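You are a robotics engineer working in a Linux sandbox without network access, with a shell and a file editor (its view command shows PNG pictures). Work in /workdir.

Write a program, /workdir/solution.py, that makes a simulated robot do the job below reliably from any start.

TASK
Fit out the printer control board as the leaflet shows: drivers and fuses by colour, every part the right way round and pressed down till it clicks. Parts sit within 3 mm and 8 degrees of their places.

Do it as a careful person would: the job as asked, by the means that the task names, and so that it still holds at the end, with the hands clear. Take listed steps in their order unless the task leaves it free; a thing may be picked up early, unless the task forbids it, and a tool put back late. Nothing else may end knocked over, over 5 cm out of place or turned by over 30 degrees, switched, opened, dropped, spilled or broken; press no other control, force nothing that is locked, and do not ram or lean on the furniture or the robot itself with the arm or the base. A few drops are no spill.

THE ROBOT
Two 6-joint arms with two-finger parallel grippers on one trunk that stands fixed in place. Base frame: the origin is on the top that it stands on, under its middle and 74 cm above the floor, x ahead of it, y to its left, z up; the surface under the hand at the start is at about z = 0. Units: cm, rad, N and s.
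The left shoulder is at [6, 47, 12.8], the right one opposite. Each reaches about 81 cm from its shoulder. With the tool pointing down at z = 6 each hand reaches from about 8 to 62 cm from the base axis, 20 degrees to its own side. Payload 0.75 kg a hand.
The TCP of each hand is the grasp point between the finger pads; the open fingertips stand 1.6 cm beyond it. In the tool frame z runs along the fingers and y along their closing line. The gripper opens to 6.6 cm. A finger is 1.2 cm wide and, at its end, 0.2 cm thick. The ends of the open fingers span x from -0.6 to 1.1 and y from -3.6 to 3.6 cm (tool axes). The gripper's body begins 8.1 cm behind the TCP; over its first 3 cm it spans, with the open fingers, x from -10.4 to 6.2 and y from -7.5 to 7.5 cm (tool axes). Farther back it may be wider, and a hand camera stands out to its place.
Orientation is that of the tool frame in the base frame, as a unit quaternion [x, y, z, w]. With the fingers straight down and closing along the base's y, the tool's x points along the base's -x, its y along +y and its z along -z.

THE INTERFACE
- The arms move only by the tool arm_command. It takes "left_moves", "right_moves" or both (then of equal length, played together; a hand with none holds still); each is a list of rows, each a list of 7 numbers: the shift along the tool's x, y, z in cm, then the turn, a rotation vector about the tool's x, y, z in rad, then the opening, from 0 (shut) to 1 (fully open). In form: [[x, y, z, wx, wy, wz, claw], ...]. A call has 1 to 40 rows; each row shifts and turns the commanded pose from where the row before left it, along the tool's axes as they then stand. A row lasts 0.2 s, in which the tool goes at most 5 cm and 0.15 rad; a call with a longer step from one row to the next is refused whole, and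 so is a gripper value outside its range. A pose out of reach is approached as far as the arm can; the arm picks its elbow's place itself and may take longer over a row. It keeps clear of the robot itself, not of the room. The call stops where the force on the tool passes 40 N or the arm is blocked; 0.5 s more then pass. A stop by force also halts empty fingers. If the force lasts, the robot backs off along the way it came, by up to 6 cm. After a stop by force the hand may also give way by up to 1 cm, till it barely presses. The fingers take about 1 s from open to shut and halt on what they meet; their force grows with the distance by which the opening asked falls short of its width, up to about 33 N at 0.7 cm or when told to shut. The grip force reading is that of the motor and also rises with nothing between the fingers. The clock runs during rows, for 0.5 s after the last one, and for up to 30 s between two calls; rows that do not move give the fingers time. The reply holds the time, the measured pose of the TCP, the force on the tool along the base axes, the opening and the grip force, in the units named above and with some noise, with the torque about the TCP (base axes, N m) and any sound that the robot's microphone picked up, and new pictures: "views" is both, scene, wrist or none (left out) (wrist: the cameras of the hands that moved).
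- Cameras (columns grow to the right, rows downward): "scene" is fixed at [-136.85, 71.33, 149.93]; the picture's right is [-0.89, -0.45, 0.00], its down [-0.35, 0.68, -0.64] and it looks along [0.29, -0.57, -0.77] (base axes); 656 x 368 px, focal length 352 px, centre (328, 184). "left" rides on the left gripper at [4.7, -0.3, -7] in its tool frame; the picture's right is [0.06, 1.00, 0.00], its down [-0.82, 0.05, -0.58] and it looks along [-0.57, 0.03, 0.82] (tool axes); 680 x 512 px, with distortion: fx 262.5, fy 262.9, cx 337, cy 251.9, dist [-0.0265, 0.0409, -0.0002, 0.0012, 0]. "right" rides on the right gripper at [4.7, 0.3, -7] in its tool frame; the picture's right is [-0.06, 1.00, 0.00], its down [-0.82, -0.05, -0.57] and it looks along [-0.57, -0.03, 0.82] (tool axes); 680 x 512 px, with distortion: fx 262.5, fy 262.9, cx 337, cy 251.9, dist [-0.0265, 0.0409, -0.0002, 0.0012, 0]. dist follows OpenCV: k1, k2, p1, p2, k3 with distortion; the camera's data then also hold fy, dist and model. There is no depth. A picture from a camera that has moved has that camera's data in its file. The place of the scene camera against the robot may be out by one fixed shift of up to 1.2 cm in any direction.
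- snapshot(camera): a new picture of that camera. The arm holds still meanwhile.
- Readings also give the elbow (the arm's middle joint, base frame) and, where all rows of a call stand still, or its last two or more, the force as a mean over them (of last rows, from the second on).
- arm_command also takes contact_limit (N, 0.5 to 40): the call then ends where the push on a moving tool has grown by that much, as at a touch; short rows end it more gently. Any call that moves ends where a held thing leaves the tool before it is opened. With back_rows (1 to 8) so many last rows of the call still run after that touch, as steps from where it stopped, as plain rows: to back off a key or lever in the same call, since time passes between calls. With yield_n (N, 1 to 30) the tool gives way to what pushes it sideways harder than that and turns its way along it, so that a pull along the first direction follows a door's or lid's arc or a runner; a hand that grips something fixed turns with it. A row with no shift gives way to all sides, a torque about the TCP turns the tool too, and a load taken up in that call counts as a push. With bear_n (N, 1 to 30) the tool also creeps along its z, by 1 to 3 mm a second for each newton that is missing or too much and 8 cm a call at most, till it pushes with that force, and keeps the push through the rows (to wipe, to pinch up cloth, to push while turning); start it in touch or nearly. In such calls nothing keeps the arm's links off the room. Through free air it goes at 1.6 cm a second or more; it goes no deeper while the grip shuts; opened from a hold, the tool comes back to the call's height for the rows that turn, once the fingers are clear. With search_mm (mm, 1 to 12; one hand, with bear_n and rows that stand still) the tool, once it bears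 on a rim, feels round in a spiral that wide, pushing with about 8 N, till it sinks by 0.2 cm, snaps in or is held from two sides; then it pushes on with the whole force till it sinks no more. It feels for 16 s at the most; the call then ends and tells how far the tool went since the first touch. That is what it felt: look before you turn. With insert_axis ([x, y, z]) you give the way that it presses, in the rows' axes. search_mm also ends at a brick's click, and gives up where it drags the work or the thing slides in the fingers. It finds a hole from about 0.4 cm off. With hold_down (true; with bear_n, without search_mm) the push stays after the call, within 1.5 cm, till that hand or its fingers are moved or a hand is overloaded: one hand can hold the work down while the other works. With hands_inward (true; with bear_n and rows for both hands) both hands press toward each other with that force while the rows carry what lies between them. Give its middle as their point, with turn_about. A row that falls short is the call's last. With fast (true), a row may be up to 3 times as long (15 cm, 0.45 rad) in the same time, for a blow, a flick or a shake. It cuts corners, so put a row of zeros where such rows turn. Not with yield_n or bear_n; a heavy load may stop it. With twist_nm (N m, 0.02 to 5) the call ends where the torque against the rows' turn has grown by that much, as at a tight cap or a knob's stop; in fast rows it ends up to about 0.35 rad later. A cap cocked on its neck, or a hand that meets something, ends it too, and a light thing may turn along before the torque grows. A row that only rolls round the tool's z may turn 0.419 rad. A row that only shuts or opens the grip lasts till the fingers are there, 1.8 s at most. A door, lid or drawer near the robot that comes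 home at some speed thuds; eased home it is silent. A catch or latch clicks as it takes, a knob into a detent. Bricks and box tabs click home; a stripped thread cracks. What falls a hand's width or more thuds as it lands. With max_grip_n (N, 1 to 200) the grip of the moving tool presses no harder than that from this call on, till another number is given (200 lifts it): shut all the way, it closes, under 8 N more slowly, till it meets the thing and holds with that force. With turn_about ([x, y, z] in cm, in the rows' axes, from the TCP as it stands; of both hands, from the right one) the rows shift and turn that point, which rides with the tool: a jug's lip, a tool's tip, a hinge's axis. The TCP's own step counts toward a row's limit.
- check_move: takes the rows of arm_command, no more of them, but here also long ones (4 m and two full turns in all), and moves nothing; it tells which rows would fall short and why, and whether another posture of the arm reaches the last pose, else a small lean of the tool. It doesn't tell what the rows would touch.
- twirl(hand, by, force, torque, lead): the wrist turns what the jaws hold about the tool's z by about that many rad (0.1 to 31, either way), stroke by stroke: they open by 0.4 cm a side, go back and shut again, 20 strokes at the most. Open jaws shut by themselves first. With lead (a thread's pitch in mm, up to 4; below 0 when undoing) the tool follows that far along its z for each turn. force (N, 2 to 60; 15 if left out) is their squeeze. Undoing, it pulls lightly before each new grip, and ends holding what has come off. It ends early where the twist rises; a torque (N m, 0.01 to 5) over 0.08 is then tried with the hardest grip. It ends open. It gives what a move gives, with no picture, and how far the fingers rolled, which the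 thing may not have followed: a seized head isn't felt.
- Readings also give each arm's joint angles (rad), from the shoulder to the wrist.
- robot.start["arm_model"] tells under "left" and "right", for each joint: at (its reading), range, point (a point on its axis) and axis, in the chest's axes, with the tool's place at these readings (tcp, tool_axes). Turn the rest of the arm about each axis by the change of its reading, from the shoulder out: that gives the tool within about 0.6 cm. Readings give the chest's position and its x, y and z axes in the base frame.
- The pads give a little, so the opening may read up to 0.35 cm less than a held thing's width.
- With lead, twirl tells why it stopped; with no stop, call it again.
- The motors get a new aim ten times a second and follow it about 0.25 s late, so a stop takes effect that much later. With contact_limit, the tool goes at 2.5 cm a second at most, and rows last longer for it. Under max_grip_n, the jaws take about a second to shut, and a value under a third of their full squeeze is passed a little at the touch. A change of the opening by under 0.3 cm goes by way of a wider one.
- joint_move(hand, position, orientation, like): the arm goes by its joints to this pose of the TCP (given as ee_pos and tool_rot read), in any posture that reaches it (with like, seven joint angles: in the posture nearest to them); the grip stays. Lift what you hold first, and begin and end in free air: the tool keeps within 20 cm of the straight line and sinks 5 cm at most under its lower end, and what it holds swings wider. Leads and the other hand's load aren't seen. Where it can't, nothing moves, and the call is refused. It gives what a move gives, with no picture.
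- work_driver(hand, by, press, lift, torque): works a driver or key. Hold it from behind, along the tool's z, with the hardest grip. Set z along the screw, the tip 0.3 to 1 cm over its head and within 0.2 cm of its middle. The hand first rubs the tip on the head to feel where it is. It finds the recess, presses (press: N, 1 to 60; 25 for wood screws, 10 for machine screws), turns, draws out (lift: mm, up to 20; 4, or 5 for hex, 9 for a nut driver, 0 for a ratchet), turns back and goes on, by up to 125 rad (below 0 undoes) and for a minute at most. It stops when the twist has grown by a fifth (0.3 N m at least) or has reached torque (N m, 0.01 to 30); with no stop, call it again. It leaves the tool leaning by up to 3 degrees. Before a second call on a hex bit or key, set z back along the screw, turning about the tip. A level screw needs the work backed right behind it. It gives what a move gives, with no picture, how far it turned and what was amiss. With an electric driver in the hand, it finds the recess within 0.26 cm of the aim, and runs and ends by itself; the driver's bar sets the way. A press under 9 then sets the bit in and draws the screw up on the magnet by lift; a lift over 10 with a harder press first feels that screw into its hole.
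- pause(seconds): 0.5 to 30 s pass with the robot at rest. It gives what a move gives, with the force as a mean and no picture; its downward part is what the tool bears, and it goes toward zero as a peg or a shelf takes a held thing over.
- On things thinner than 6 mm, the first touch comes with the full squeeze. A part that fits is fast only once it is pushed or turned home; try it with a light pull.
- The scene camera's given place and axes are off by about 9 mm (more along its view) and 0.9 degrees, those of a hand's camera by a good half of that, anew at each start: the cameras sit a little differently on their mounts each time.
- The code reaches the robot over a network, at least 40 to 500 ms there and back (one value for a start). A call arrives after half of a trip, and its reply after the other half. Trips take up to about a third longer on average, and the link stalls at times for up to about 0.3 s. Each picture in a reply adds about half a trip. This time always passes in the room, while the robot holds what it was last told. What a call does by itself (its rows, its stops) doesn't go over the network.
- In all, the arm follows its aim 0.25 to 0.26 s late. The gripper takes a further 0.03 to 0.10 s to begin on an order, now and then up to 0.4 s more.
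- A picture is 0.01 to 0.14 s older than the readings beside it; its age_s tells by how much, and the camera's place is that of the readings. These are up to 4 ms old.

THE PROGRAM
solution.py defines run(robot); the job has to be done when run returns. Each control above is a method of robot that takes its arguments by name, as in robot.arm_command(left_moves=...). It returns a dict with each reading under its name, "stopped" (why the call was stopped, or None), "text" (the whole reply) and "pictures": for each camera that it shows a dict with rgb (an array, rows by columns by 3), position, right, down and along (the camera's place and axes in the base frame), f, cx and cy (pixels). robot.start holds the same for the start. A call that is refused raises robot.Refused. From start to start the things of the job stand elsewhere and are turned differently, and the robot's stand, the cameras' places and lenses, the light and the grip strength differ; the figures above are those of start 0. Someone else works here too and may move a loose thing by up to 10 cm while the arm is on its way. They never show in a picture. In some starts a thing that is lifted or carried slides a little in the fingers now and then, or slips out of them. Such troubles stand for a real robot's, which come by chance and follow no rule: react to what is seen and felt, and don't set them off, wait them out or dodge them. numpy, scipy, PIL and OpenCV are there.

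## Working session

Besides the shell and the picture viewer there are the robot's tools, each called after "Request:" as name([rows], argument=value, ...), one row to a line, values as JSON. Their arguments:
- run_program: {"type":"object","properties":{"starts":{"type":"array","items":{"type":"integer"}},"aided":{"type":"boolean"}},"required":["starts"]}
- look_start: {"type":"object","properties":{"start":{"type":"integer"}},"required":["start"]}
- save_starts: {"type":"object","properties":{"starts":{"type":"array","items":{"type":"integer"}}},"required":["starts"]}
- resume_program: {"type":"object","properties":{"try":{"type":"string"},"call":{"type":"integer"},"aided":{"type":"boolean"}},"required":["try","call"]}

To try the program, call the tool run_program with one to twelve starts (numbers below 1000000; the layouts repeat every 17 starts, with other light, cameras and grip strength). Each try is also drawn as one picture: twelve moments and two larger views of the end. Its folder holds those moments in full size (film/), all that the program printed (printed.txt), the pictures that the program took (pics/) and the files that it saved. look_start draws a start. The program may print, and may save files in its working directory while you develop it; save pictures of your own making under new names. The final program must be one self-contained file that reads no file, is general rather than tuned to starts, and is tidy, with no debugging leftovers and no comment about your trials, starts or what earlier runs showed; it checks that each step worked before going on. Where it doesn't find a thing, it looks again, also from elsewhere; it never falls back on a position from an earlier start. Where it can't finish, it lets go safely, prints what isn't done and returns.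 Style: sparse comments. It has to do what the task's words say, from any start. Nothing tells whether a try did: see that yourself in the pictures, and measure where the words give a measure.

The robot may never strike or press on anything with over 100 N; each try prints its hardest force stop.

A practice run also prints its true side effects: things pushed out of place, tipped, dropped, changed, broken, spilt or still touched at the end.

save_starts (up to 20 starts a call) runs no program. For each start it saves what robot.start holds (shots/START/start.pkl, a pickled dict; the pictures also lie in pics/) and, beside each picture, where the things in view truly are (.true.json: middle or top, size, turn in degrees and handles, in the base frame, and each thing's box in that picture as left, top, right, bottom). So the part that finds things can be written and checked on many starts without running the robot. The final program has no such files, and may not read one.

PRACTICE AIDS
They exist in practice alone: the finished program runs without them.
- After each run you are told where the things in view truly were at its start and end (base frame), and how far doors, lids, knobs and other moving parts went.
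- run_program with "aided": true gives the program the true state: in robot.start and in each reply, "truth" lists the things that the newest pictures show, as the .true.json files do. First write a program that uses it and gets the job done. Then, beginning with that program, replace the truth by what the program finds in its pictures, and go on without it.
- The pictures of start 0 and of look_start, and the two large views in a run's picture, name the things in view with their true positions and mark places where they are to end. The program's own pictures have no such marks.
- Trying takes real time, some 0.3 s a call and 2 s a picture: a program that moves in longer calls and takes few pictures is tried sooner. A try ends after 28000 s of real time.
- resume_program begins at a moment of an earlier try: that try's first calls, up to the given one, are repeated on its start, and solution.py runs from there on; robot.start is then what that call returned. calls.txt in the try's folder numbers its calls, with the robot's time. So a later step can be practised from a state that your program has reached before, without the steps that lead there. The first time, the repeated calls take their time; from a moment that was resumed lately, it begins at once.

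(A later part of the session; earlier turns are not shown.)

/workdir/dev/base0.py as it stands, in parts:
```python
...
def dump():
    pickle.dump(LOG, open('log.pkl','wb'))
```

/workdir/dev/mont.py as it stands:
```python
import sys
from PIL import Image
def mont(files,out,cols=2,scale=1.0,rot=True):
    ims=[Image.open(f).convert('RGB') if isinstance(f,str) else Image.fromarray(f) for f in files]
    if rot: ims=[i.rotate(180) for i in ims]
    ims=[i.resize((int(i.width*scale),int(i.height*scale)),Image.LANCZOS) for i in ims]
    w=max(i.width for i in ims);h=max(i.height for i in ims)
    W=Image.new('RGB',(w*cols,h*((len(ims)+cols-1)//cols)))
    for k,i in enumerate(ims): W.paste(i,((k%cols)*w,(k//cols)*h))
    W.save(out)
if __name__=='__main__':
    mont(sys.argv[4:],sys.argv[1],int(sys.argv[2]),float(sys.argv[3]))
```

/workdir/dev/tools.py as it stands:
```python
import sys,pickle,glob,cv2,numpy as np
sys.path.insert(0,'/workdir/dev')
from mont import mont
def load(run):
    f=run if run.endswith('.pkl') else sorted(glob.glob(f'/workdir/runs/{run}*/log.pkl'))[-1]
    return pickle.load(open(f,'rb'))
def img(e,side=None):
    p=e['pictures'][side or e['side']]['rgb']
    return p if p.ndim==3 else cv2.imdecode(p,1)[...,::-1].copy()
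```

Request:
run_program(starts=[6,7,8,9,10,11,12,13,14,15,16,17], aided=true)

```text
start 6: the program ran to its end; ended at 52 s after 26 calls; force stops 0; side effects: none; picture: runs/006_start6/film.png
truly, at the start (base frame, cm): purple motor driver middle [34.0, 7.1, 1.2], turned -132.0 degrees; red motor driver middle [39.9, -8.7, 0.6], turned -142.0 degrees; yellow motor driver middle [37.5, 11.8, 1.2], turned 91.0 degrees; pink motor driver middle [29.5, 2.9, 0.8], turned -122.0 degrees; brown fuse middle [21.5, -37.8, 0.3], turned -165.0 degrees; red fuse middle [37.0, -42.7, 0.3], turned -92.0 degrees; wide terminal plug middle [44.0, -23.8, 1.2], turned -1.0 degrees; narrow terminal plug middle [45.0, -6.9, 1.2], turned 59.0 degrees; relay middle [41.1, -15.4, 1.5], turned -53.0 degrees; radio module middle [31.1, -20.9, 0.8], turned -126.0 degrees; memory card middle [26.5, 14.7, 2.2], turned -92.0 degrees; memory stick middle [26.3, 9.3, 2.9], turned -92.0 degrees; heat sink middle [43.5, 8.9, 0.8], turned 14.0 degrees; driver holder middle [32.0, 11.9, 0.9], turned -92.0 degrees; retaining cap middle [38.2, 25.5, 0.8], turned -90.0 degrees; drive yoke middle [24.7, 24.8, 1.2], turned -90.0 degrees
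truly, at the end (base frame, cm): purple motor driver middle [34.0, 7.1, 1.2], turned -132.0 degrees; red motor driver middle [39.9, -8.7, 0.6], turned -142.0 degrees; pink motor driver middle [29.5, 2.9, 0.8], turned -122.0 degrees; blue fuse middle [4.1, -15.8, 0.3], turned 14.0 degrees; wide terminal plug middle [44.0, -23.8, 1.2], turned -1.0 degrees; narrow terminal plug middle [45.0, -6.9, 1.2], turned 59.0 degrees; relay middle [41.1, -15.4, 1.5], turned -53.0 degrees; radio module middle [31.1, -20.9, 0.8], turned -126.0 degrees; memory stick middle [26.3, 9.3, 2.9], turned -92.0 degrees; heat sink middle [17.5, -4.6, 0.8], turned 158.0 degrees; heat sink middle [43.5, 8.9, 0.8], turned 14.0 degrees; heat sink middle [16.2, 1.7, 0.8], turned 113.0 degrees; fuse holder middle [31.7, -28.3, 0.7], turned -90.0 degrees; idler gear middle [31.4, 27.5, 0.8], turned -90.0 degrees; large gear middle [24.2, 33.0, 0.8], turned -90.0 degrees; spur gear middle [38.7, 32.5, 0.6], turned -90.0 degrees

start 7: the program ran to its end; ended at 66 s after 26 calls; force stops 0; side effects: none; picture: runs/006_start7/film.png
truly, at the start (base frame, cm): purple motor driver middle [17.6, 21.3, 1.2], turned -110.0 degrees; red motor driver middle [24.2, 13.8, 0.9], turned -127.0 degrees; yellow motor driver middle [36.9, 24.8, 0.6], turned 24.0 degrees; blue fuse middle [19.8, -7.7, 1.7], turned 138.0 degrees; narrow terminal plug middle [38.6, -33.6, 1.2], turned 129.0 degrees; relay middle [30.1, -35.0, 1.5], turned 165.0 degrees; heat sink middle [38.8, 2.6, 0.8], turned -33.0 degrees; heat sink middle [41.1, -15.3, 0.8], turned 77.0 degrees; heat sink middle [40.6, -3.0, 0.8], turned -168.0 degrees; heat sink middle [41.1, -25.5, 0.8], turned 58.0 degrees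; fuse holder middle [26.7, -23.3, 0.7], turned -90.0 degrees; leaflet middle [55.5, -8.7, 13.3], turned -93.0 degrees; retaining cap middle [33.2, 30.5, 0.8], turned -90.0 degrees; driver holder middle [17.1, 18.9, 0.9], turned -110.0 degrees; idler gear middle [26.4, 32.5, 0.8], turned -90.0 degrees; drive yoke middle [19.7, 29.8, 1.2], turned -90.0 degrees
truly, at the end (base frame, cm): red motor driver middle [24.2, 13.8, 0.9], turned -127.0 degrees; brown fuse middle [15.6, -15.3, 0.3], turned 19.0 degrees; red fuse middle [14.3, -27.4, 0.3], turned 67.0 degrees; blue fuse middle [19.8, -7.7, 1.7], turned 138.0 degrees; wide terminal plug middle [5.8, -11.3, 1.2], turned 140.0 degrees; radio module middle [14.1, -1.6, 0.8], turned 87.0 degrees; heat sink middle [38.8, 2.6, 0.8], turned -33.0 degrees; heat sink middle [41.1, -15.3, 0.8], turned 77.0 degrees; heat sink middle [41.1, -25.5, 0.8], turned 58.0 degrees; fuse holder middle [26.7, -23.3, 0.7], turned -90.0 degrees; idler gear middle [26.4, 32.5, 0.8], turned -90.0 degrees; spur gear middle [33.7, 37.5, 0.6], turned -90.0 degrees; large gear middle [19.2, 38.0, 0.8], turned -90.0 degrees; driver holder middle [17.1, 18.9, 0.9], turned -110.0 degrees; leaflet middle [55.5, -8.7, 13.3], turned -93.0 degrees; bearing bridge middle [31.0, 55.3, 1.6], turned -90.0 degrees

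start 8: the program ran to its end; ended at 52 s after 26 calls; force stops 0; side effects: none; picture: runs/006_start8/film.png
truly, at the start (base frame, cm): purple motor driver middle [38.2, 25.2, 0.6], turned 172.0 degrees; red motor driver middle [42.2, 7.1, 0.6], turned 105.0 degrees; yellow motor driver middle [39.6, 13.4, 0.6], turned -68.0 degrees; pink motor driver middle [27.0, 8.7, 0.6], turned 109.0 degrees; brown fuse middle [27.2, -2.7, 1.7], turned -88.0 degrees; narrow terminal plug middle [34.0, -6.3, 1.2], turned -47.0 degrees; relay middle [36.5, 3.3, 1.5], turned -52.0 degrees; radio module middle [36.9, -14.6, 0.8], turned -78.0 degrees; heat sink middle [32.6, -2.6, 0.8], turned 158.0 degrees; heat sink middle [39.7, -23.6, 0.8], turned -33.0 degrees; retaining cap middle [33.2, 30.5, 0.8], turned -90.0 degrees; spur gear middle [33.7, 37.5, 0.6], turned -90.0 degrees; leaflet middle [56.0, 3.6, 13.3], turned -86.0 degrees; spacer middle [38.4, 46.3, 1.2], turned -90.0 degrees; driver holder middle [26.7, 16.0, 0.9], turned -90.0 degrees; fuse holder middle [26.7, -23.3, 0.7], turned -90.0 degrees
truly, at the end (base frame, cm): red motor driver middle [42.2, 7.1, 0.6], turned 105.0 degrees; yellow motor driver middle [39.6, 13.4, 0.6], turned -68.0 degrees; pink motor driver middle [27.0, 8.7, 0.6], turned 109.0 degrees; brown fuse middle [27.2, -2.7, 1.7], turned -88.0 degrees; red fuse middle [6.9, -8.0, 0.3], turned 14.0 degrees; blue fuse middle [10.4, -13.3, 0.3], turned 137.0 degrees; wide terminal plug middle [22.7, -17.3, 1.2], turned -178.0 degrees; narrow terminal plug middle [34.0, -6.3, 1.2], turned -47.0 degrees; relay middle [36.5, 3.3, 1.5], turned -52.0 degrees; radio module middle [36.9, -14.6, 0.8], turned -78.0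 degrees; memory stick middle [21.1, 13.2, 2.9], turned -90.0 degrees; heat sink middle [11.7, -5.1, 0.8], turned 29.0 degrees; heat sink middle [32.6, -2.6, 0.8], turned 158.0 degrees; fuse holder middle [26.7, -23.3, 0.7], turned -90.0 degrees; large gear middle [19.2, 38.0, 0.8], turned -90.0 degrees; driver holder middle [26.7, 16.0, 0.9], turned -90.0 degrees

start 9: the program ran to its end; ended at 58 s after 26 calls; force stops 0; side effects: none; picture: runs/006_start9/film.png
truly, at the start (base frame, cm): purple motor driver middle [28.1, 16.3, 1.2], turned 96.0 degrees; red motor driver middle [32.0, 11.0, 1.2], turned 136.0 degrees; yellow motor driver middle [28.9, 24.8, 0.6], turned -129.0 degrees; pink motor driver middle [22.2, 8.9, 0.6], turned 140.0 degrees; wide terminal plug middle [26.8, -39.7, 1.2], turned -132.0 degrees; relay middle [39.4, -34.8, 1.5], turned 14.0 degrees; radio module middle [33.6, -10.0, 0.8], turned -75.0 degrees; memory card middle [21.1, 18.6, 2.2], turned -90.0 degrees; memory stick middle [21.1, 13.2, 2.9], turned -90.0 degrees; heat sink middle [39.8, -6.6, 0.8], turned 83.0 degrees; heat sink middle [36.1, 2.7, 0.8], turned -97.0 degrees; fuse holder middle [26.7, -23.3, 0.7], turned -90.0 degrees; driver holder middle [26.7, 16.0, 0.9], turned -90.0 degrees; retaining cap middle [33.2, 30.5, 0.8], turned -90.0 degrees; leaflet middle [53.5, 4.4, 13.3], turned -86.0 degrees; idler gear middle [26.4, 32.5, 0.8], turned -90.0 degrees
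truly, at the end (base frame, cm): red motor driver middle [32.0, 11.0, 1.2], turned 136.0 degrees; pink motor driver middle [22.2, 8.9, 0.6], turned 140.0 degrees; brown fuse middle [7.0, -14.5, 0.3], turned -89.0 degrees; blue fuse middle [7.5, -7.8, 0.3], turned -66.0 degrees; narrow terminal plug middle [12.6, -13.0, 1.2], turned -139.0 degrees; radio module middle [33.6, -10.0, 0.8], turned -75.0 degrees; memory stick middle [21.1, 13.2, 2.9], turned -90.0 degrees; heat sink middle [39.8, -6.6, 0.8], turned 83.0 degrees; heat sink middle [36.1, 2.7, 0.8], turned -97.0 degrees; heat sink middle [12.1, 6.3, 0.8], turned -38.0 degrees; fuse holder middle [26.7, -23.3, 0.7], turned -90.0 degrees; idler gear middle [26.4, 32.5, 0.8], turned -90.0 degrees; spur gear middle [33.7, 37.5, 0.6], turned -90.0 degrees; large gear middle [19.2, 38.0, 0.8], turned -90.0 degrees; driver holder middle [26.7, 16.0, 0.9], turned -90.0 degrees; leaflet middle [53.5, 4.4, 13.3], turned -86.0 degrees

start 10: the program ran to its end; ended at 57 s after 26 calls; force stops 0; side effects: none; picture: runs/006_start10/film.png
truly, at the start (base frame, cm): purple motor driver middle [36.9, 22.9, 0.6], turned -84.0 degrees; red motor driver middle [41.6, 0.2, 0.6], turned -171.0 degrees; yellow motor driver middle [33.7, 20.4, 1.2], turned 122.0 degrees; pink motor driver middle [25.5, 15.9, 1.2], turned 83.0 degrees; wide terminal plug middle [27.4, -36.0, 1.2], turned -112.0 degrees; narrow terminal plug middle [34.4, -6.4, 1.2], turned -155.0 degrees; relay middle [35.0, -14.6, 1.5], turned -122.0 degrees; heat sink middle [41.1, 6.5, 0.8], turned 100.0 degrees; heat sink middle [37.4, 10.0, 0.8], turned -158.0 degrees; heat sink middle [37.1, -22.5, 0.8], turned -123.0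 degrees; driver holder middle [26.7, 16.0, 0.9], turned -90.0 degrees; fuse holder middle [25.6, -25.1, 0.7], turned -91.0 degrees; leaflet middle [57.4, -2.4, 13.3], turned -91.0 degrees; retaining cap middle [33.2, 30.5, 0.8], turned -90.0 degrees; idler gear middle [26.4, 32.5, 0.8], turned -90.0 degrees; spur gear middle [33.7, 37.5, 0.6], turned -90.0 degrees
truly, at the end (base frame, cm): red motor driver middle [41.6, 0.2, 0.6], turned -171.0 degrees; brown fuse middle [7.0, -9.9, 0.3], turned 117.0 degrees; red fuse middle [7.4, -21.8, 0.3], turned -42.0 degrees; narrow terminal plug middle [34.4, -6.4, 1.2], turned -155.0 degrees; relay middle [35.0, -14.6, 1.5], turned -122.0 degrees; radio module middle [10.0, -2.1, 0.8], turned 106.0 degrees; heat sink middle [41.1, 6.5, 0.8], turned 100.0 degrees; heat sink middle [37.4, 10.0, 0.8], turned -158.0 degrees; heat sink middle [37.1, -22.5, 0.8], turned -123.0 degrees; fuse holder middle [25.6, -25.1, 0.7], turned -91.0 degrees; spur gear middle [33.7, 37.5, 0.6], turned -90.0 degrees; large gear middle [19.2, 38.0, 0.8], turned -90.0 degrees; driver holder middle [26.7, 16.0, 0.9], turned -90.0 degrees; leaflet middle [57.4, -2.4, 13.3], turned -91.0 degrees; bearing bridge middle [31.0, 55.3, 1.6], turned -90.0 degrees; leaflet middle [55.5, 56.0, 13.3], turned -90.0 degrees

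start 11: the program ran to its end; ended at 52 s after 26 calls; force stops 0; side effects: none; picture: runs/006_start11/film.png
truly, at the start (base frame, cm): purple motor driver middle [25.9, 17.2, 1.2], turned -92.0 degrees; red motor driver middle [40.2, 9.8, 0.6], turned 123.0 degrees; yellow motor driver middle [26.2, 24.6, 0.6], turned 176.0 degrees; pink motor driver middle [25.7, 12.4, 1.2], turned -92.0 degrees; wide terminal plug middle [31.0, -18.4, 0.7], turned -6.0 degrees; narrow terminal plug middle [34.7, -2.1, 1.2], turned -13.0 degrees; relay middle [37.5, -5.8, 1.5], turned 48.0 degrees; heat sink middle [42.2, -21.6, 0.8], turned -65.0 degrees; heat sink middle [35.3, -26.8, 0.8], turned -175.0 degrees; driver holder middle [26.2, 14.8, 0.9], turned -92.0 degrees; fuse holder middle [24.3, -25.4, 0.7], turned -93.0 degrees; leaflet middle [56.4, -7.8, 13.3], turned -94.0 degrees; retaining cap middle [33.2, 30.5, 0.8], turned -90.0 degrees; idler gear middle [26.4, 32.5, 0.8], turned -90.0 degrees; drive yoke middle [19.7, 29.8, 1.2], turned -90.0 degrees; spur gear middle [33.7, 37.5, 0.6], turned -90.0 degrees
truly, at the end (base frame, cm): red motor driver middle [40.2, 9.8, 0.6], turned 123.0 degrees; pink motor driver middle [25.7, 12.4, 1.2], turned -92.0 degrees; brown fuse middle [18.8, -27.9, 1.6], turned 167.0 degrees; blue fuse middle [11.2, -8.7, 0.3], turned -45.0 degrees; wide terminal plug middle [31.0, -18.4, 0.7], turned -6.0 degrees; narrow terminal plug middle [34.7, -2.1, 1.2], turned -13.0 degrees; radio module middle [11.5, 0.6, 0.8], turned -176.0 degrees; memory stick middle [20.5, 12.2, 2.9], turned -92.0 degrees; heat sink middle [13.5, 15.5, 0.8], turned 84.0 degrees; heat sink middle [9.6, -22.5, 0.8],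 turned 40.0 degrees; fuse holder middle [24.3, -25.4, 0.7], turned -93.0 degrees; idler gear middle [26.4, 32.5, 0.8], turned -90.0 degrees; spur gear middle [33.7, 37.5, 0.6], turned -90.0 degrees; driver holder middle [26.2, 14.8, 0.9], turned -92.0 degrees; large gear middle [19.2, 38.0, 0.8], turned -90.0 degrees; leaflet middle [56.4, -7.8, 13.3], turned -94.0 degrees

start 12: the program ran to its end; ended at 61 s after 26 calls; force stops 0; side effects: none; picture: runs/006_start12/film.png
truly, at the start (base frame, cm): purple motor driver middle [28.1, 21.0, 1.2], turned -117.0 degrees; red motor driver middle [42.5, 5.3, 0.6], turned 94.0 degrees; yellow motor driver middle [35.2, 15.0, 0.9], turned -100.0 degrees; pink motor driver middle [20.5, 13.9, 0.6], turned 27.0 degrees; brown fuse middle [26.4, -32.3, 0.3], turned 128.0 degrees; wide terminal plug middle [41.2, -8.5, 1.2], turned 86.0 degrees; radio module middle [24.3, -7.6, 1.5], turned -55.0 degrees; memory card middle [23.5, 23.5, 2.2], turned -117.0 degrees; heat sink middle [42.9, 10.2, 0.8], turned -88.0 degrees; heat sink middle [35.9, -3.8, 0.8], turned -98.0 degrees; heat sink middle [39.5, -14.3, 0.8], turned 75.0 degrees; heat sink middle [35.2, 4.1, 0.8], turned 156.0 degrees; retaining cap middle [33.2, 30.5, 0.8], turned -90.0 degrees; driver holder middle [27.4, 18.7, 0.9], turned -117.0 degrees; idler gear middle [26.4, 32.5, 0.8], turned -90.0 degrees; fuse holder middle [26.7, -23.3, 0.7], turned -90.0 degrees
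truly, at the end (base frame, cm): red motor driver middle [42.5, 5.3, 0.6], turned 94.0 degrees; pink motor driver middle [20.5, 13.9, 0.6], turned 27.0 degrees; red fuse middle [3.3, -22.9, 0.3], turned -172.0 degrees; blue fuse middle [12.1, -11.4, 0.3], turned 178.0 degrees; wide terminal plug middle [41.2, -8.5, 1.2], turned 86.0 degrees; narrow terminal plug middle [11.5, -31.3, 1.2], turned -118.0 degrees; relay middle [14.9, -17.3, 0.8], turned 90.0 degrees; radio module middle [24.3, -7.6, 1.5], turned -55.0 degrees; heat sink middle [35.9, -3.8, 0.8], turned -98.0 degrees; heat sink middle [39.5, -14.3, 0.8], turned 75.0 degrees; heat sink middle [35.2, 4.1, 0.8], turned 156.0 degrees; fuse holder middle [26.7, -23.3, 0.7], turned -90.0 degrees; driver holder middle [27.4, 18.7, 0.9], turned -117.0 degrees; large gear middle [19.2, 38.0, 0.8], turned -90.0 degrees; leaflet middle [55.9, 4.0, 13.3], turned -89.0 degrees; bearing bridge middle [31.0, 55.3, 1.6], turned -90.0 degrees

start 13: the program ran to its end; ended at 54 s after 26 calls; force stops 0; side effects: none; picture: runs/006_start13/film.png
truly, at the start (base frame, cm): purple motor driver middle [32.5, 21.1, 0.6], turned 66.0 degrees; red motor driver middle [27.3, 17.4, 0.6], turned -137.0 degrees; yellow motor driver middle [45.5, 21.8, 0.6], turned 100.0 degrees; pink motor driver middle [32.2, 12.8, 0.6], turned -88.0 degrees; red fuse middle [24.6, -32.6, 0.3], turned 46.0 degrees; wide terminal plug middle [37.7, -16.1, 1.2], turned 13.0 degrees; narrow terminal plug middle [15.1, -5.2, 1.2], turned 80.0 degrees; relay middle [34.0, -35.8, 1.5], turned -109.0 degrees; radio module middle [21.4, -22.3, 1.4], turned -67.0 degrees; heat sink middle [34.0, -8.2, 0.8], turned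 -58.0 degrees; heat sink middle [40.4, 4.2, 0.8], turned 58.0 degrees; heat sink middle [43.4, -1.6, 0.8], turned 117.0 degrees; retaining cap middle [33.2, 30.5, 0.8], turned -90.0 degrees; idler gear middle [26.4, 32.5, 0.8], turned -90.0 degrees; drive yoke middle [19.7, 29.8, 1.2], turned -90.0 degrees; driver holder middle [14.2, 18.5, 0.9], turned -68.0 degrees
truly, at the end (base frame, cm): red motor driver middle [27.3, 17.4, 0.6], turned -137.0 degrees; pink motor driver middle [32.2, 12.8, 0.6], turned -88.0 degrees; brown fuse middle [8.0, -22.3, 0.3], turned -142.0 degrees; blue fuse middle [6.5, -6.1, 0.3], turned 113.0 degrees; wide terminal plug middle [37.7, -16.1, 1.2], turned 13.0 degrees; narrow terminal plug middle [15.1, -5.2, 1.2], turned 80.0 degrees; relay middle [34.0, -35.8, 1.5], turned -109.0 degrees; radio module middle [21.4, -22.3, 1.4], turned -67.0 degrees; memory stick middle [10.1, 13.7, 2.9], turned -68.0 degrees; heat sink middle [34.0, -8.2, 0.8], turned -58.0 degrees; heat sink middle [40.4, 4.2, 0.8], turned 58.0 degrees; heat sink middle [12.8, -0.5, 0.8], turned 117.0 degrees; fuse holder middle [26.7, -23.3, 0.7], turned -90.0 degrees; idler gear middle [26.4, 32.5, 0.8], turned -90.0 degrees; spur gear middle [33.7, 37.5, 0.6], turned -90.0 degrees; large gear middle [19.2, 38.0, 0.8], turned -90.0 degrees

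start 14: the program ran to its end; ended at 60 s after 26 calls; force stops 1, the hardest at 52 N; side effects: none; picture: runs/006_start14/film.png
truly, at the start (base frame, cm): red motor driver middle [39.9, 9.7, 0.6], turned -22.0 degrees; yellow motor driver middle [23.4, 23.9, 1.2], turned 75.0 degrees; brown fuse middle [22.7, -23.4, 0.9], turned -172.0 degrees; wide terminal plug middle [39.2, -3.6, 1.2], turned -141.0 degrees; narrow terminal plug middle [38.2, -24.1, 1.2], turned -1.0 degrees; radio module middle [35.4, -30.9, 0.8], turned 27.0 degrees; heat sink middle [31.0, -36.8, 0.8], turned -25.0 degrees; heat sink middle [34.7, 4.9, 0.8], turned 88.0 degrees; heat sink middle [40.4, -17.1, 0.8], turned -180.0 degrees; leaflet middle [56.1, -2.6, 13.3], turned -94.0 degrees; driver holder middle [18.4, 18.1, 0.9], turned -60.0 degrees; fuse holder middle [25.4, -21.6, 0.7], turned -89.0 degrees; retaining cap middle [33.2, 30.5, 0.8], turned -90.0 degrees; idler gear middle [26.4, 32.5, 0.8], turned -90.0 degrees; spur gear middle [33.7, 37.5, 0.6], turned -90.0 degrees; small gear middle [25.7, 39.5, 0.8], turned -90.0 degrees
truly, at the end (base frame, cm): brown fuse middle [22.7, -23.4, 0.9], turned -172.0 degrees; red fuse middle [16.2, -36.2, 0.3], turned 113.0 degrees; blue fuse middle [6.6, -16.8, 0.3], turned -23.0 degrees; wide terminal plug middle [39.2, -3.6, 1.2], turned -141.0 degrees; narrow terminal plug middle [38.2, -24.1, 1.2], turned -1.0 degrees; relay middle [13.4, -29.2, 1.5], turned -127.0 degrees; memory card middle [12.3, 17.6, 2.2], turned -60.0 degrees; memory stick middle [14.9, 12.9, 2.9], turned -60.0 degrees; heat sink middle [34.7, 4.9, 0.8], turned 88.0 degrees; heat sink middle [11.7, -15.7, 0.8], turned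 -2.0 degrees; heat sink middle [40.4, -17.1, 0.8], turned -180.0 degrees; fuse holder middle [25.4, -21.6, 0.7], turned -89.0 degrees; large gear middle [19.2, 38.0, 0.8], turned -90.0 degrees; driver holder middle [18.4, 18.1, 0.9], turned -60.0 degrees; leaflet middle [56.1, -2.6, 13.3], turned -94.0 degrees; bearing bridge middle [31.0, 55.3, 1.6], turned -90.0 degrees
24 board right [26. -6.  5.] err [ 1.59 -2.35 -0.78] [-4.69  -2.82   4.915] F [-3.  -3.2  0.9] w 6.58 t 57.1 stopped in row 14 (right hand): the force on the tool passed its limit at 52 N (the readings are from after the stop); the commanded pose is now the measured one real 3.5
25 board right [ 26. -10.   6.] err [ 1.89 -2.27 -0.31] [-4.045 -2.679  4.734] F [ -6.5 -12.3  -0.9] w 6.58 t 59.8 None real 2.4

start 15: the program ran to its end; ended at 51 s after 26 calls; force stops 0; side effects: none; picture: runs/006_start15/film.png
truly, at the start (base frame, cm): purple motor driver middle [32.3, 15.5, 1.2], turned 165.0 degrees; red motor driver middle [41.9, -2.6, 0.6], turned 46.0 degrees; yellow motor driver middle [40.4, 6.6, 0.6], turned -66.0 degrees; pink motor driver middle [20.5, 10.2, 0.6], turned -9.0 degrees; brown fuse middle [28.7, -13.4, 1.7], turned -47.0 degrees; red fuse middle [27.2, -26.3, 0.9], turned -84.0 degrees; blue fuse middle [24.0, -10.8, 1.7], turned -102.0 degrees; wide terminal plug middle [36.9, -40.6, 1.2], turned 114.0 degrees; narrow terminal plug middle [45.3, -19.3, 1.2], turned -76.0 degrees; relay middle [15.4, -34.3, 1.5], turned 108.0 degrees; radio module middle [40.6, -15.2, 0.8], turned 126.0 degrees; memory card middle [26.1, 18.6, 2.2], turned -90.0 degrees; memory stick middle [26.1, 13.2, 2.9], turned -90.0 degrees; heat sink middle [16.7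, 2.7, 0.8], turned -88.0 degrees; heat sink middle [38.8, 26.0, 0.8], turned 8.0 degrees; heat sink middle [51.4, 16.0, 0.8], turned 98.0 degrees
truly, at the end (base frame, cm): yellow motor driver middle [40.4, 6.6, 0.6], turned -66.0 degrees; pink motor driver middle [20.5, 10.2, 0.6], turned -9.0 degrees; brown fuse middle [28.7, -13.4, 1.7], turned -47.0 degrees; blue fuse middle [24.0, -10.8, 1.7], turned -102.0 degrees; wide terminal plug middle [36.9, -40.6, 1.2], turned 114.0 degrees; relay middle [15.4, -34.3, 1.5], turned 108.0 degrees; radio module middle [40.6, -15.2, 0.8], turned 126.0 degrees; heat sink middle [16.7, 2.7, 0.8], turned -88.0 degrees; heat sink middle [15.7, -7.6, 0.8], turned 64.0 degrees; fuse holder middle [30.1, -24.0, 0.7], turned -97.0 degrees; idler gear middle [31.4, 32.5, 0.8], turned -90.0 degrees; large gear middle [24.2, 38.0, 0.8], turned -90.0 degrees; spur gear middle [38.7, 37.5, 0.6], turned -90.0 degrees; driver holder middle [31.7, 16.0, 0.9], turned -90.0 degrees; leaflet middle [59.5, -9.7, 13.3], turned -84.0 degrees; bearing bridge middle [36.0, 55.3, 1.6], turned -90.0 degrees

start 16: the program ran to its end; ended at 53 s after 26 calls; force stops 0; side effects: none; picture: runs/006_start16/film.png
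truly, at the start (base frame, cm): red motor driver middle [31.7, 13.6, 1.2], turned -90.0 degrees; yellow motor driver middle [35.1, 18.0, 1.0], turned -66.0 degrees; pink motor driver middle [35.2, 4.9, 0.6], turned -135.0 degrees; blue fuse middle [21.6, -21.5, 0.6], turned 0.0 degrees; narrow terminal plug middle [35.7, -25.5, 1.8], turned 29.0 degrees; relay middle [22.3, -13.9, 2.1], turned -159.0 degrees; radio module middle [41.7, -15.1, 0.8], turned -153.0 degrees; heat sink middle [35.8, -0.1, 0.8], turned -31.0 degrees; heat sink middle [40.1, -11.1, 0.8], turned 15.0 degrees; heat sink middle [34.5, -8.8, 0.8], turned -117.0 degrees; fuse holder middle [29.9, -24.1, 0.7], turned -90.0 degrees; driver holder middle [26.7, 16.0, 0.9], turned -90.0 degrees; leaflet middle [55.5, -4.2, 13.3], turned -88.0 degrees; retaining cap middle [33.2, 30.5, 0.8], turned -90.0 degrees; idler gear middle [26.4, 32.5, 0.8], turned -90.0 degrees; spur gear middle [33.7, 37.5, 0.6], turned -90.0 degrees
truly, at the end (base frame, cm): purple motor driver middle [10.0, 17.2, 0.6], turned 30.0 degrees; pink motor driver middle [35.2, 4.9, 0.6], turned -135.0 degrees; brown fuse middle [7.7, -19.8, 0.3], turned -63.0 degrees; red fuse middle [16.1, -26.6, 0.3], turned 126.0 degrees; blue fuse middle [21.6, -21.5, 0.6], turned 0.0 degrees; wide terminal plug middle [10.4, -7.8, 1.2], turned -89.0 degrees; narrow terminal plug middle [35.7, -25.5, 1.8], turned 29.0 degrees; relay middle [22.3, -13.9, 2.1], turned -159.0 degrees; radio module middle [41.7, -15.1, 0.8], turned -153.0 degrees; memory stick middle [21.1, 13.2, 2.9], turned -90.0 degrees; heat sink middle [35.8, -0.1, 0.8], turned -31.0 degrees; heat sink middle [34.5, -8.8, 0.8], turned -117.0 degrees; heat sink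 middle [13.7, -14.7, 0.8], turned 142.0 degrees; fuse holder middle [29.9, -24.1, 0.7], turned -90.0 degrees; idler gear middle [26.4, 32.5, 0.8], turned -90.0 degrees; spur gear middle [33.7, 37.5, 0.6], turned -90.0 degrees

start 17: the program ran to its end; ended at 51 s after 26 calls; force stops 0; side effects: none; picture: runs/006_start17/film.png
truly, at the start (base frame, cm): purple motor driver middle [31.4, 22.4, 0.6], turned 54.0 degrees; red motor driver middle [42.1, -1.6, 0.6], turned -96.0 degrees; pink motor driver middle [30.6, 6.0, 0.6], turned -95.0 degrees; blue fuse middle [27.0, -15.3, 1.7], turned -154.0 degrees; narrow terminal plug middle [40.2, -37.9, 1.2], turned -37.0 degrees; radio module middle [32.3, -34.1, 0.8], turned -179.0 degrees; memory card middle [26.6, 16.8, 2.2], turned -96.0 degrees; memory stick middle [26.0, 11.4, 2.9], turned -96.0 degrees; heat sink middle [42.0, 3.2, 0.8], turned 69.0 degrees; heat sink middle [32.6, -29.9, 0.8], turned 82.0 degrees; heat sink middle [43.7, -32.3, 0.8], turned 65.0 degrees; driver holder middle [31.9, 13.6, 0.9], turned -96.0 degrees; leaflet middle [56.8, 0.8, 13.3], turned -90.0 degrees; retaining cap middle [38.2, 25.5, 0.8], turned -90.0 degrees; drive yoke middle [24.7, 24.8, 1.2], turned -90.0 degrees; idler gear middle [31.4, 27.5, 0.8], turned -90.0 degrees
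truly, at the end (base frame, cm): red motor driver middle [42.1, -1.6, 0.6], turned -96.0 degrees; pink motor driver middle [30.6, 6.0, 0.6], turned -95.0 degrees; red fuse middle [12.3, -20.6, 0.9], turned -24.0 degrees; blue fuse middle [27.0, -15.3, 1.7], turned -154.0 degrees; wide terminal plug middle [18.4, -6.6, 1.2], turned -120.0 degrees; relay middle [13.2, -11.4, 1.5], turned -131.0 degrees; memory stick middle [26.0, 11.4, 2.9], turned -96.0 degrees; heat sink middle [42.0, 3.2, 0.8], turned 69.0 degrees; heat sink middle [8.5, 5.9, 0.8], turned -97.0 degrees; fuse holder middle [19.2, -26.3, 0.7], turned -97.0 degrees; idler gear middle [31.4, 27.5, 0.8], turned -90.0 degrees; large gear middle [24.2, 33.0, 0.8], turned -90.0 degrees; spur gear middle [38.7, 32.5, 0.6], turned -90.0 degrees; driver holder middle [31.9, 13.6, 0.9], turned -96.0 degrees; bearing bridge middle [36.0, 50.3, 1.6], turned -90.0 degrees; plate rest middle [36.0, 50.1, 0.6], turned -90.0 degrees
```

```bash
cd /workdir; mkdir -p data && for d in runs/004* runs/005* runs/006*; do cp $d/log.pkl data/$(basename $d).pkl; done; du -sh data; python3 - <<'EOF'
import sys; sys.path.insert(0,'/workdir/dev')
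from tools import *
import json
AB={'purple motor driver':'Dpu','red motor driver':'Dre','yellow motor driver':'Dye','pink motor driver':'Dpi','heat sink':'HS','radio module':'RAD','brown fuse':'Fbr','red fuse':'Fre','blue fuse':'Fbl','wide terminal plug':'PW','narrow terminal plug':'PN','relay':'REL','memory stick':'STK','memory card':'CRD'}
out={}
for s in range(17):
    L=load(glob.glob(f'/workdir/data/00[56]_start{s}.pkl')[0])
    th=[]
    for tr in [json.load(open(f'/workdir/shots/{s}/pics/000_left.true.json'))['things']]+[e.get('truth') or [] for e in L]:
        for t in tr:
            if not any(u['name']==t['name'] and np.hypot(*(np.array(u['centre'])-t['centre'])[:2])<1 for u in th): th.append(t)
    out[s]=th
    P=[t for t in th if t['name'] in AB]
    print(s,len(P),' '.join(f"{AB[t['name']]}({t['centre'][0]:.0f},{t['centre'][1]:.0f},z{t['foot_top_z'][0]},t{t['tilt']})" for t in P if t['tilt']>3 or (t['foot_top_z'][0]>0.2 and AB[t['name']] not in('STK','CRD'))), 'MISSING',[v for k,v in AB.items() if not any(t['name']==k for t in P)])
pickle.dump(out,open('/workdir/data/layouts.pkl','wb'))
print({t['name'] for th in out.values() for t in th})
L=load('/workdir/data/006_start14.pkl')
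for e in L[23:25]: print(e['right_joint angles'],e['right_ee_pos'])
mont([img(L[i]) for i in (4,5,7,16,17,24)],'/workdir/tmp/a.png',3,.9)
EOF
```

```text
56M	data
0 17 Dpi(31,6,z0.0,t180) Fbl(27,-15,z0.7,t0) Fre(12,-21,z0.6,t90) Fbr(11,-24,z0.0,t108) MISSING []
1 17 Dpu(30,22,z0.6,t0) Dre(39,16,z-0.1,t28) Dye(38,24,z0.6,t0) Fre(22,-37,z0.0,t90) PN(33,-31,z0.0,t90) REL(33,-10,z0.0,t90) Dpi(21,7,z0.8,t0) Fbl(15,-22,z0.0,t90) Fbr(3,-20,z0.0,t90) MISSING []
2 17 Dpi(26,14,z0.6,t0) Fbr(25,-17,z0.6,t90) Fbl(25,-1,z0.7,t0) Fre(3,-16,z0.0,t90) MISSING []
3 16 Dre(29,10,z0.6,t0) Dye(33,17,z-0.1,t31) PW(32,-5,z-0.1,t14) PN(13,-4,z0.0,t90) Fre(18,-30,z0.0,t90) Fbl(12,-17,z0.0,t90) MISSING ['Fbr']
4 17 Dpi(31,14,z0.6,t0) Fbr(17,-24,z0.0,t90) Fre(12,-17,z0.0,t90) Fbl(9,-12,z0.0,t90) MISSING []
5 17 Dpu(26,18,z0.6,t0) Fbl(27,-10,z0.7,t0) REL(23,-6,z0.7,t1) RAD(29,1,z0.7,t1) Fbr(18,-5,z0.0,t90) Fre(12,-18,z0.0,t90) MISSING []
6 17 Dpu(34,7,z0.6,t0) Dye(38,12,z0.6,t0) Dpi(30,3,z0.0,t23) Fbr(22,-38,z0.0,t90) Fre(37,-43,z0.0,t90) RAD(31,-21,z-0.6,t42) Fbl(4,-16,z0.0,t90) MISSING []
7 17 Dpu(18,21,z0.6,t0) Dre(24,14,z-0.1,t34) Fbl(20,-8,z0.7,t0) Dpi(14,16,z0.6,t0) Fbr(16,-15,z0.0,t90) Fre(14,-27,z0.0,t90) MISSING []
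8 17 Fbr(27,-3,z0.7,t0) Fre(7,-8,z0.0,t90) Fbl(10,-13,z0.0,t90) MISSING []
9 17 Dpu(28,16,z0.6,t0) Dre(32,11,z0.6,t0) Fre(19,-34,z0.0,t90) Fbl(8,-8,z0.0,t90) Fbr(7,-14,z0.0,t90) MISSING []
10 17 Dye(34,20,z0.6,t0) Dpi(26,16,z0.6,t0) Fre(7,-22,z0.0,t90) Fbl(20,-26,z0.6,t107) Fbr(7,-10,z0.0,t90) MISSING []
11 17 Dpu(26,17,z0.6,t0) Dpi(26,12,z0.6,t0) PW(31,-18,z0.0,t90) Fbr(19,-28,z0.6,t1) Fre(13,-33,z0.0,t90) Fbl(11,-9,z0.0,t90) MISSING []
12 17 Dpu(28,21,z0.6,t0) Dye(35,15,z-0.1,t27) Dpi(20,14,z0.0,t180) Fbr(26,-32,z0.0,t90) RAD(24,-8,z0.8,t1) REL(15,-17,z0.0,t90) Fre(3,-23,z0.0,t90) Fbl(12,-11,z0.0,t90) MISSING []
13 17 Fre(25,-33,z0.0,t90) RAD(21,-22,z0.5,t4) Fbr(8,-22,z0.0,t90) Fbl(6,-6,z0.0,t90) MISSING []
14 17 Dye(23,24,z0.7,t1) Fbr(23,-23,z0.6,t90) Dpi(21,10,z0.0,t180) Fre(16,-36,z0.0,t90) Fbl(7,-17,z0.0,t90) Dpu(17,20,z0.6,t0) MISSING []
15 17 Dpu(32,16,z0.6,t0) Fbr(29,-13,z0.7,t0) Fre(27,-26,z0.6,t90) Fbl(24,-11,z0.7,t0) MISSING []
16 17 Dre(32,14,z0.6,t0) Dye(35,18,z-0.1,t34) Fbl(22,-22,z-0.2,t76) PN(36,-26,z0.6,t0) REL(22,-14,z0.6,t2) Fbr(8,-20,z0.0,t90) Fre(16,-27,z0.0,t90) MISSING []
{'yellow motor driver', 'retaining cap', 'memory card', 'fuse holder', 'spacer', 'bearing bridge', 'memory stick', 'purple motor driver', 'brown fuse', 'red motor driver', 'relay', 'narrow terminal plug', 'pink motor driver', 'idler gear', 'spur gear', 'wide terminal plug', 'radio module', 'small gear', 'new tyre', 'blue fuse', 'red fuse', 'drive yoke', 'shaft holder', 'driver holder', 'large gear', 'heat sink', 'leaflet'}
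[1.077, 0.469, 0.0, 1.506, -0.002, 1.166, -1.878] [28.07, -6.12, 5.05]
[1.007, 0.178, 0.0, 2.169, 0.632, 0.204, -0.908] [27.59, -8.35, 4.22]
```

View /workdir/tmp/a.png

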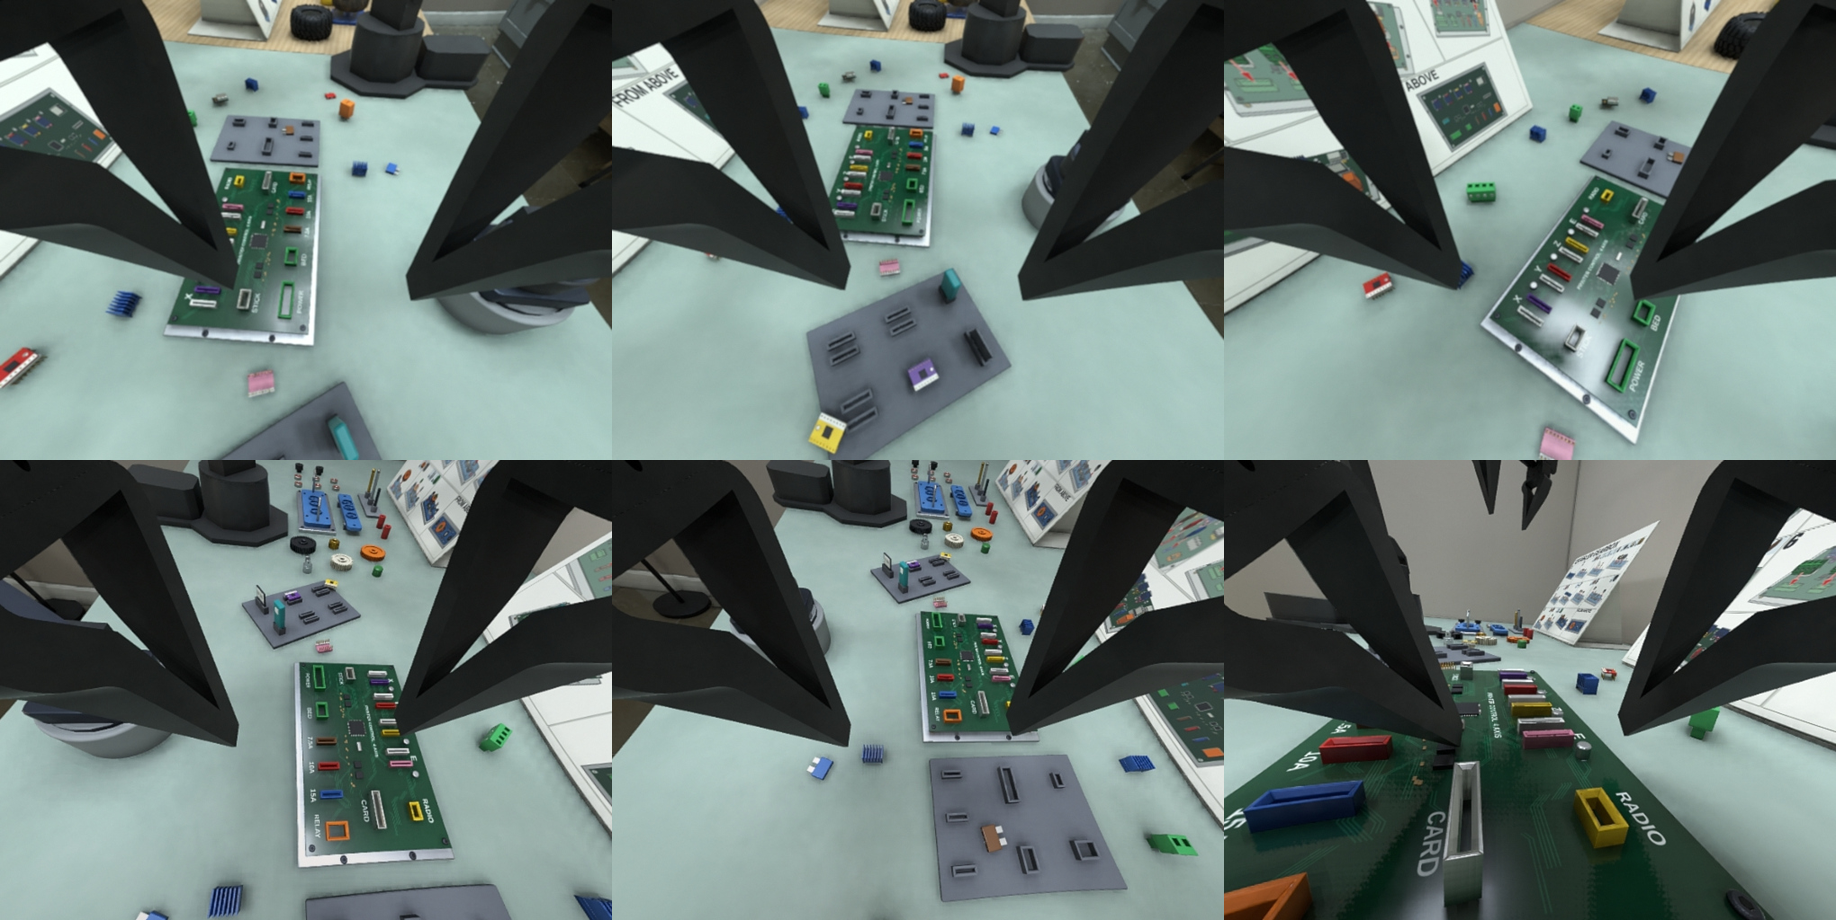

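```bash
cd /workdir && cat >> dev/tools.py <<'EOF'
from scipy.spatial.transform import Rotation as Rot
np.set_printoptions(precision=3, suppress=True, linewidth=170)
def camof(e,side=None):
    p=e['pictures'][side or e['side']]
    K=np.array([[p['f'],0,p['cx']],[0,p['fy'],p['cy']],[0,0,1.]])
    T=np.eye(4); T[:3,:3]=Rot.from_matrix(np.array([p['right'],p['down'],p['along']]).T).as_matrix(); T[:3,3]=p['position']
    return K,np.array(p['dist'],float),T
def proj(P,K,D,T):
    X=(P-T[:3,3])@T[:3,:3]; z=np.maximum(X[...,2],1e-3); x,y=X[...,0]/z,X[...,1]/z
    r=x*x+y*y; g=1+D[0]*r+D[1]*r*r+D[4]*r**3
    return np.stack([K[0,0]*(x*g+2*D[2]*x*y+D[3]*(r+2*x*x))+K[0,2],K[1,1]*(y*g+D[2]*(r+2*y*y)+2*D[3]*x*y)+K[1,2]],-1)
def vec2T(v):
    T=np.eye(4); T[:3,:3]=Rot.from_rotvec(v[3:]).as_matrix(); T[:3,3]=v[:3]; return T
def T2vec(T): return np.r_[T[:3,3],Rot.from_matrix(T[:3,:3]).as_rotvec()]
EOF
cat > dev/ba0.py <<'EOF'
from tools import *
from scipy.optimize import least_squares
L=load('/workdir/data/005_start0.pkl')
V=[e for e in L if e['tag']]
S=25
def rect(e,T,z,cx,cy,W=26,H=20,S=S):
    K,D,_=camof(e)
    u,v=np.meshgrid((np.arange(W*S)+.5)/S-W/2,(np.arange(H*S)+.5)/S-H/2)
    P=np.stack([cx-v,cy-u,np.full_like(u,z)],-1)
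    uv=proj(P,K,D,T).astype(np.float32)
    return cv2.remap(img(e),uv[...,0],uv[...,1],cv2.INTER_CUBIC),uv
ims=[rect(e,camof(e)[2],1.4,28,-7)[0] for e in V]
mont(ims,'/workdir/tmp/a.png',6,.45,rot=False)
for s in range(17):
    st=pickle.load(open(f'/workdir/shots/{s}/start.pkl','rb'))
    print(s,[(p['f'],p['fy'],p['cx'],p['cy'],p['dist'][:2]) for k,p in st['pictures'].items() if k!='scene'])
EOF
cd dev && python3 ba0.py
```

```text
0 [(262.5, 262.9, 337.0, 251.9, array([-0.026,  0.041])), (262.5, 262.9, 337.0, 251.9, array([-0.026,  0.041]))]
1 [(262.5, 262.9, 337.0, 251.9, array([-0.026,  0.041])), (262.5, 262.9, 337.0, 251.9, array([-0.026,  0.041]))]
2 [(262.5, 262.9, 337.0, 251.9, array([-0.026,  0.041])), (262.5, 262.9, 337.0, 251.9, array([-0.026,  0.041]))]
3 [(262.5, 262.9, 337.0, 251.9, array([-0.026,  0.041])), (262.5, 262.9, 337.0, 251.9, array([-0.026,  0.041]))]
4 [(262.5, 262.9, 337.0, 251.9, array([-0.026,  0.041])), (262.5, 262.9, 337.0, 251.9, array([-0.026,  0.041]))]
5 [(262.5, 262.9, 337.0, 251.9, array([-0.026,  0.041])), (262.5, 262.9, 337.0, 251.9, array([-0.026,  0.041]))]
6 [(262.5, 262.9, 337.0, 251.9, array([-0.026,  0.041])), (262.5, 262.9, 337.0, 251.9, array([-0.026,  0.041]))]
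7 [(262.5, 262.9, 337.0, 251.9, array([-0.026,  0.041])), (262.5, 262.9, 337.0, 251.9, array([-0.026,  0.041]))]
8 [(262.5, 262.9, 337.0, 251.9, array([-0.026,  0.041])), (262.5, 262.9, 337.0, 251.9, array([-0.026,  0.041]))]
9 [(262.5, 262.9, 337.0, 251.9, array([-0.026,  0.041])), (262.5, 262.9, 337.0, 251.9, array([-0.026,  0.041]))]
10 [(262.5, 262.9, 337.0, 251.9, array([-0.026,  0.041])), (262.5, 262.9, 337.0, 251.9, array([-0.026,  0.041]))]
11 [(262.5, 262.9, 337.0, 251.9, array([-0.026,  0.041])), (262.5, 262.9, 337.0, 251.9, array([-0.026,  0.041]))]
12 [(262.5, 262.9, 337.0, 251.9, array([-0.026,  0.041])), (262.5, 262.9, 337.0, 251.9, array([-0.026,  0.041]))]
13 [(262.5, 262.9, 337.0, 251.9, array([-0.026,  0.041])), (262.5, 262.9, 337.0, 251.9, array([-0.026,  0.041]))]
14 [(262.5, 262.9, 337.0, 251.9, array([-0.026,  0.041])), (262.5, 262.9, 337.0, 251.9, array([-0.026,  0.041]))]
15 [(262.5, 262.9, 337.0, 251.9, array([-0.026,  0.041])), (262.5, 262.9, 337.0, 251.9, array([-0.026,  0.041]))]
16 [(262.5, 262.9, 337.0, 251.9, array([-0.026,  0.041])), (262.5, 262.9, 337.0, 251.9, array([-0.026,  0.041]))]
```

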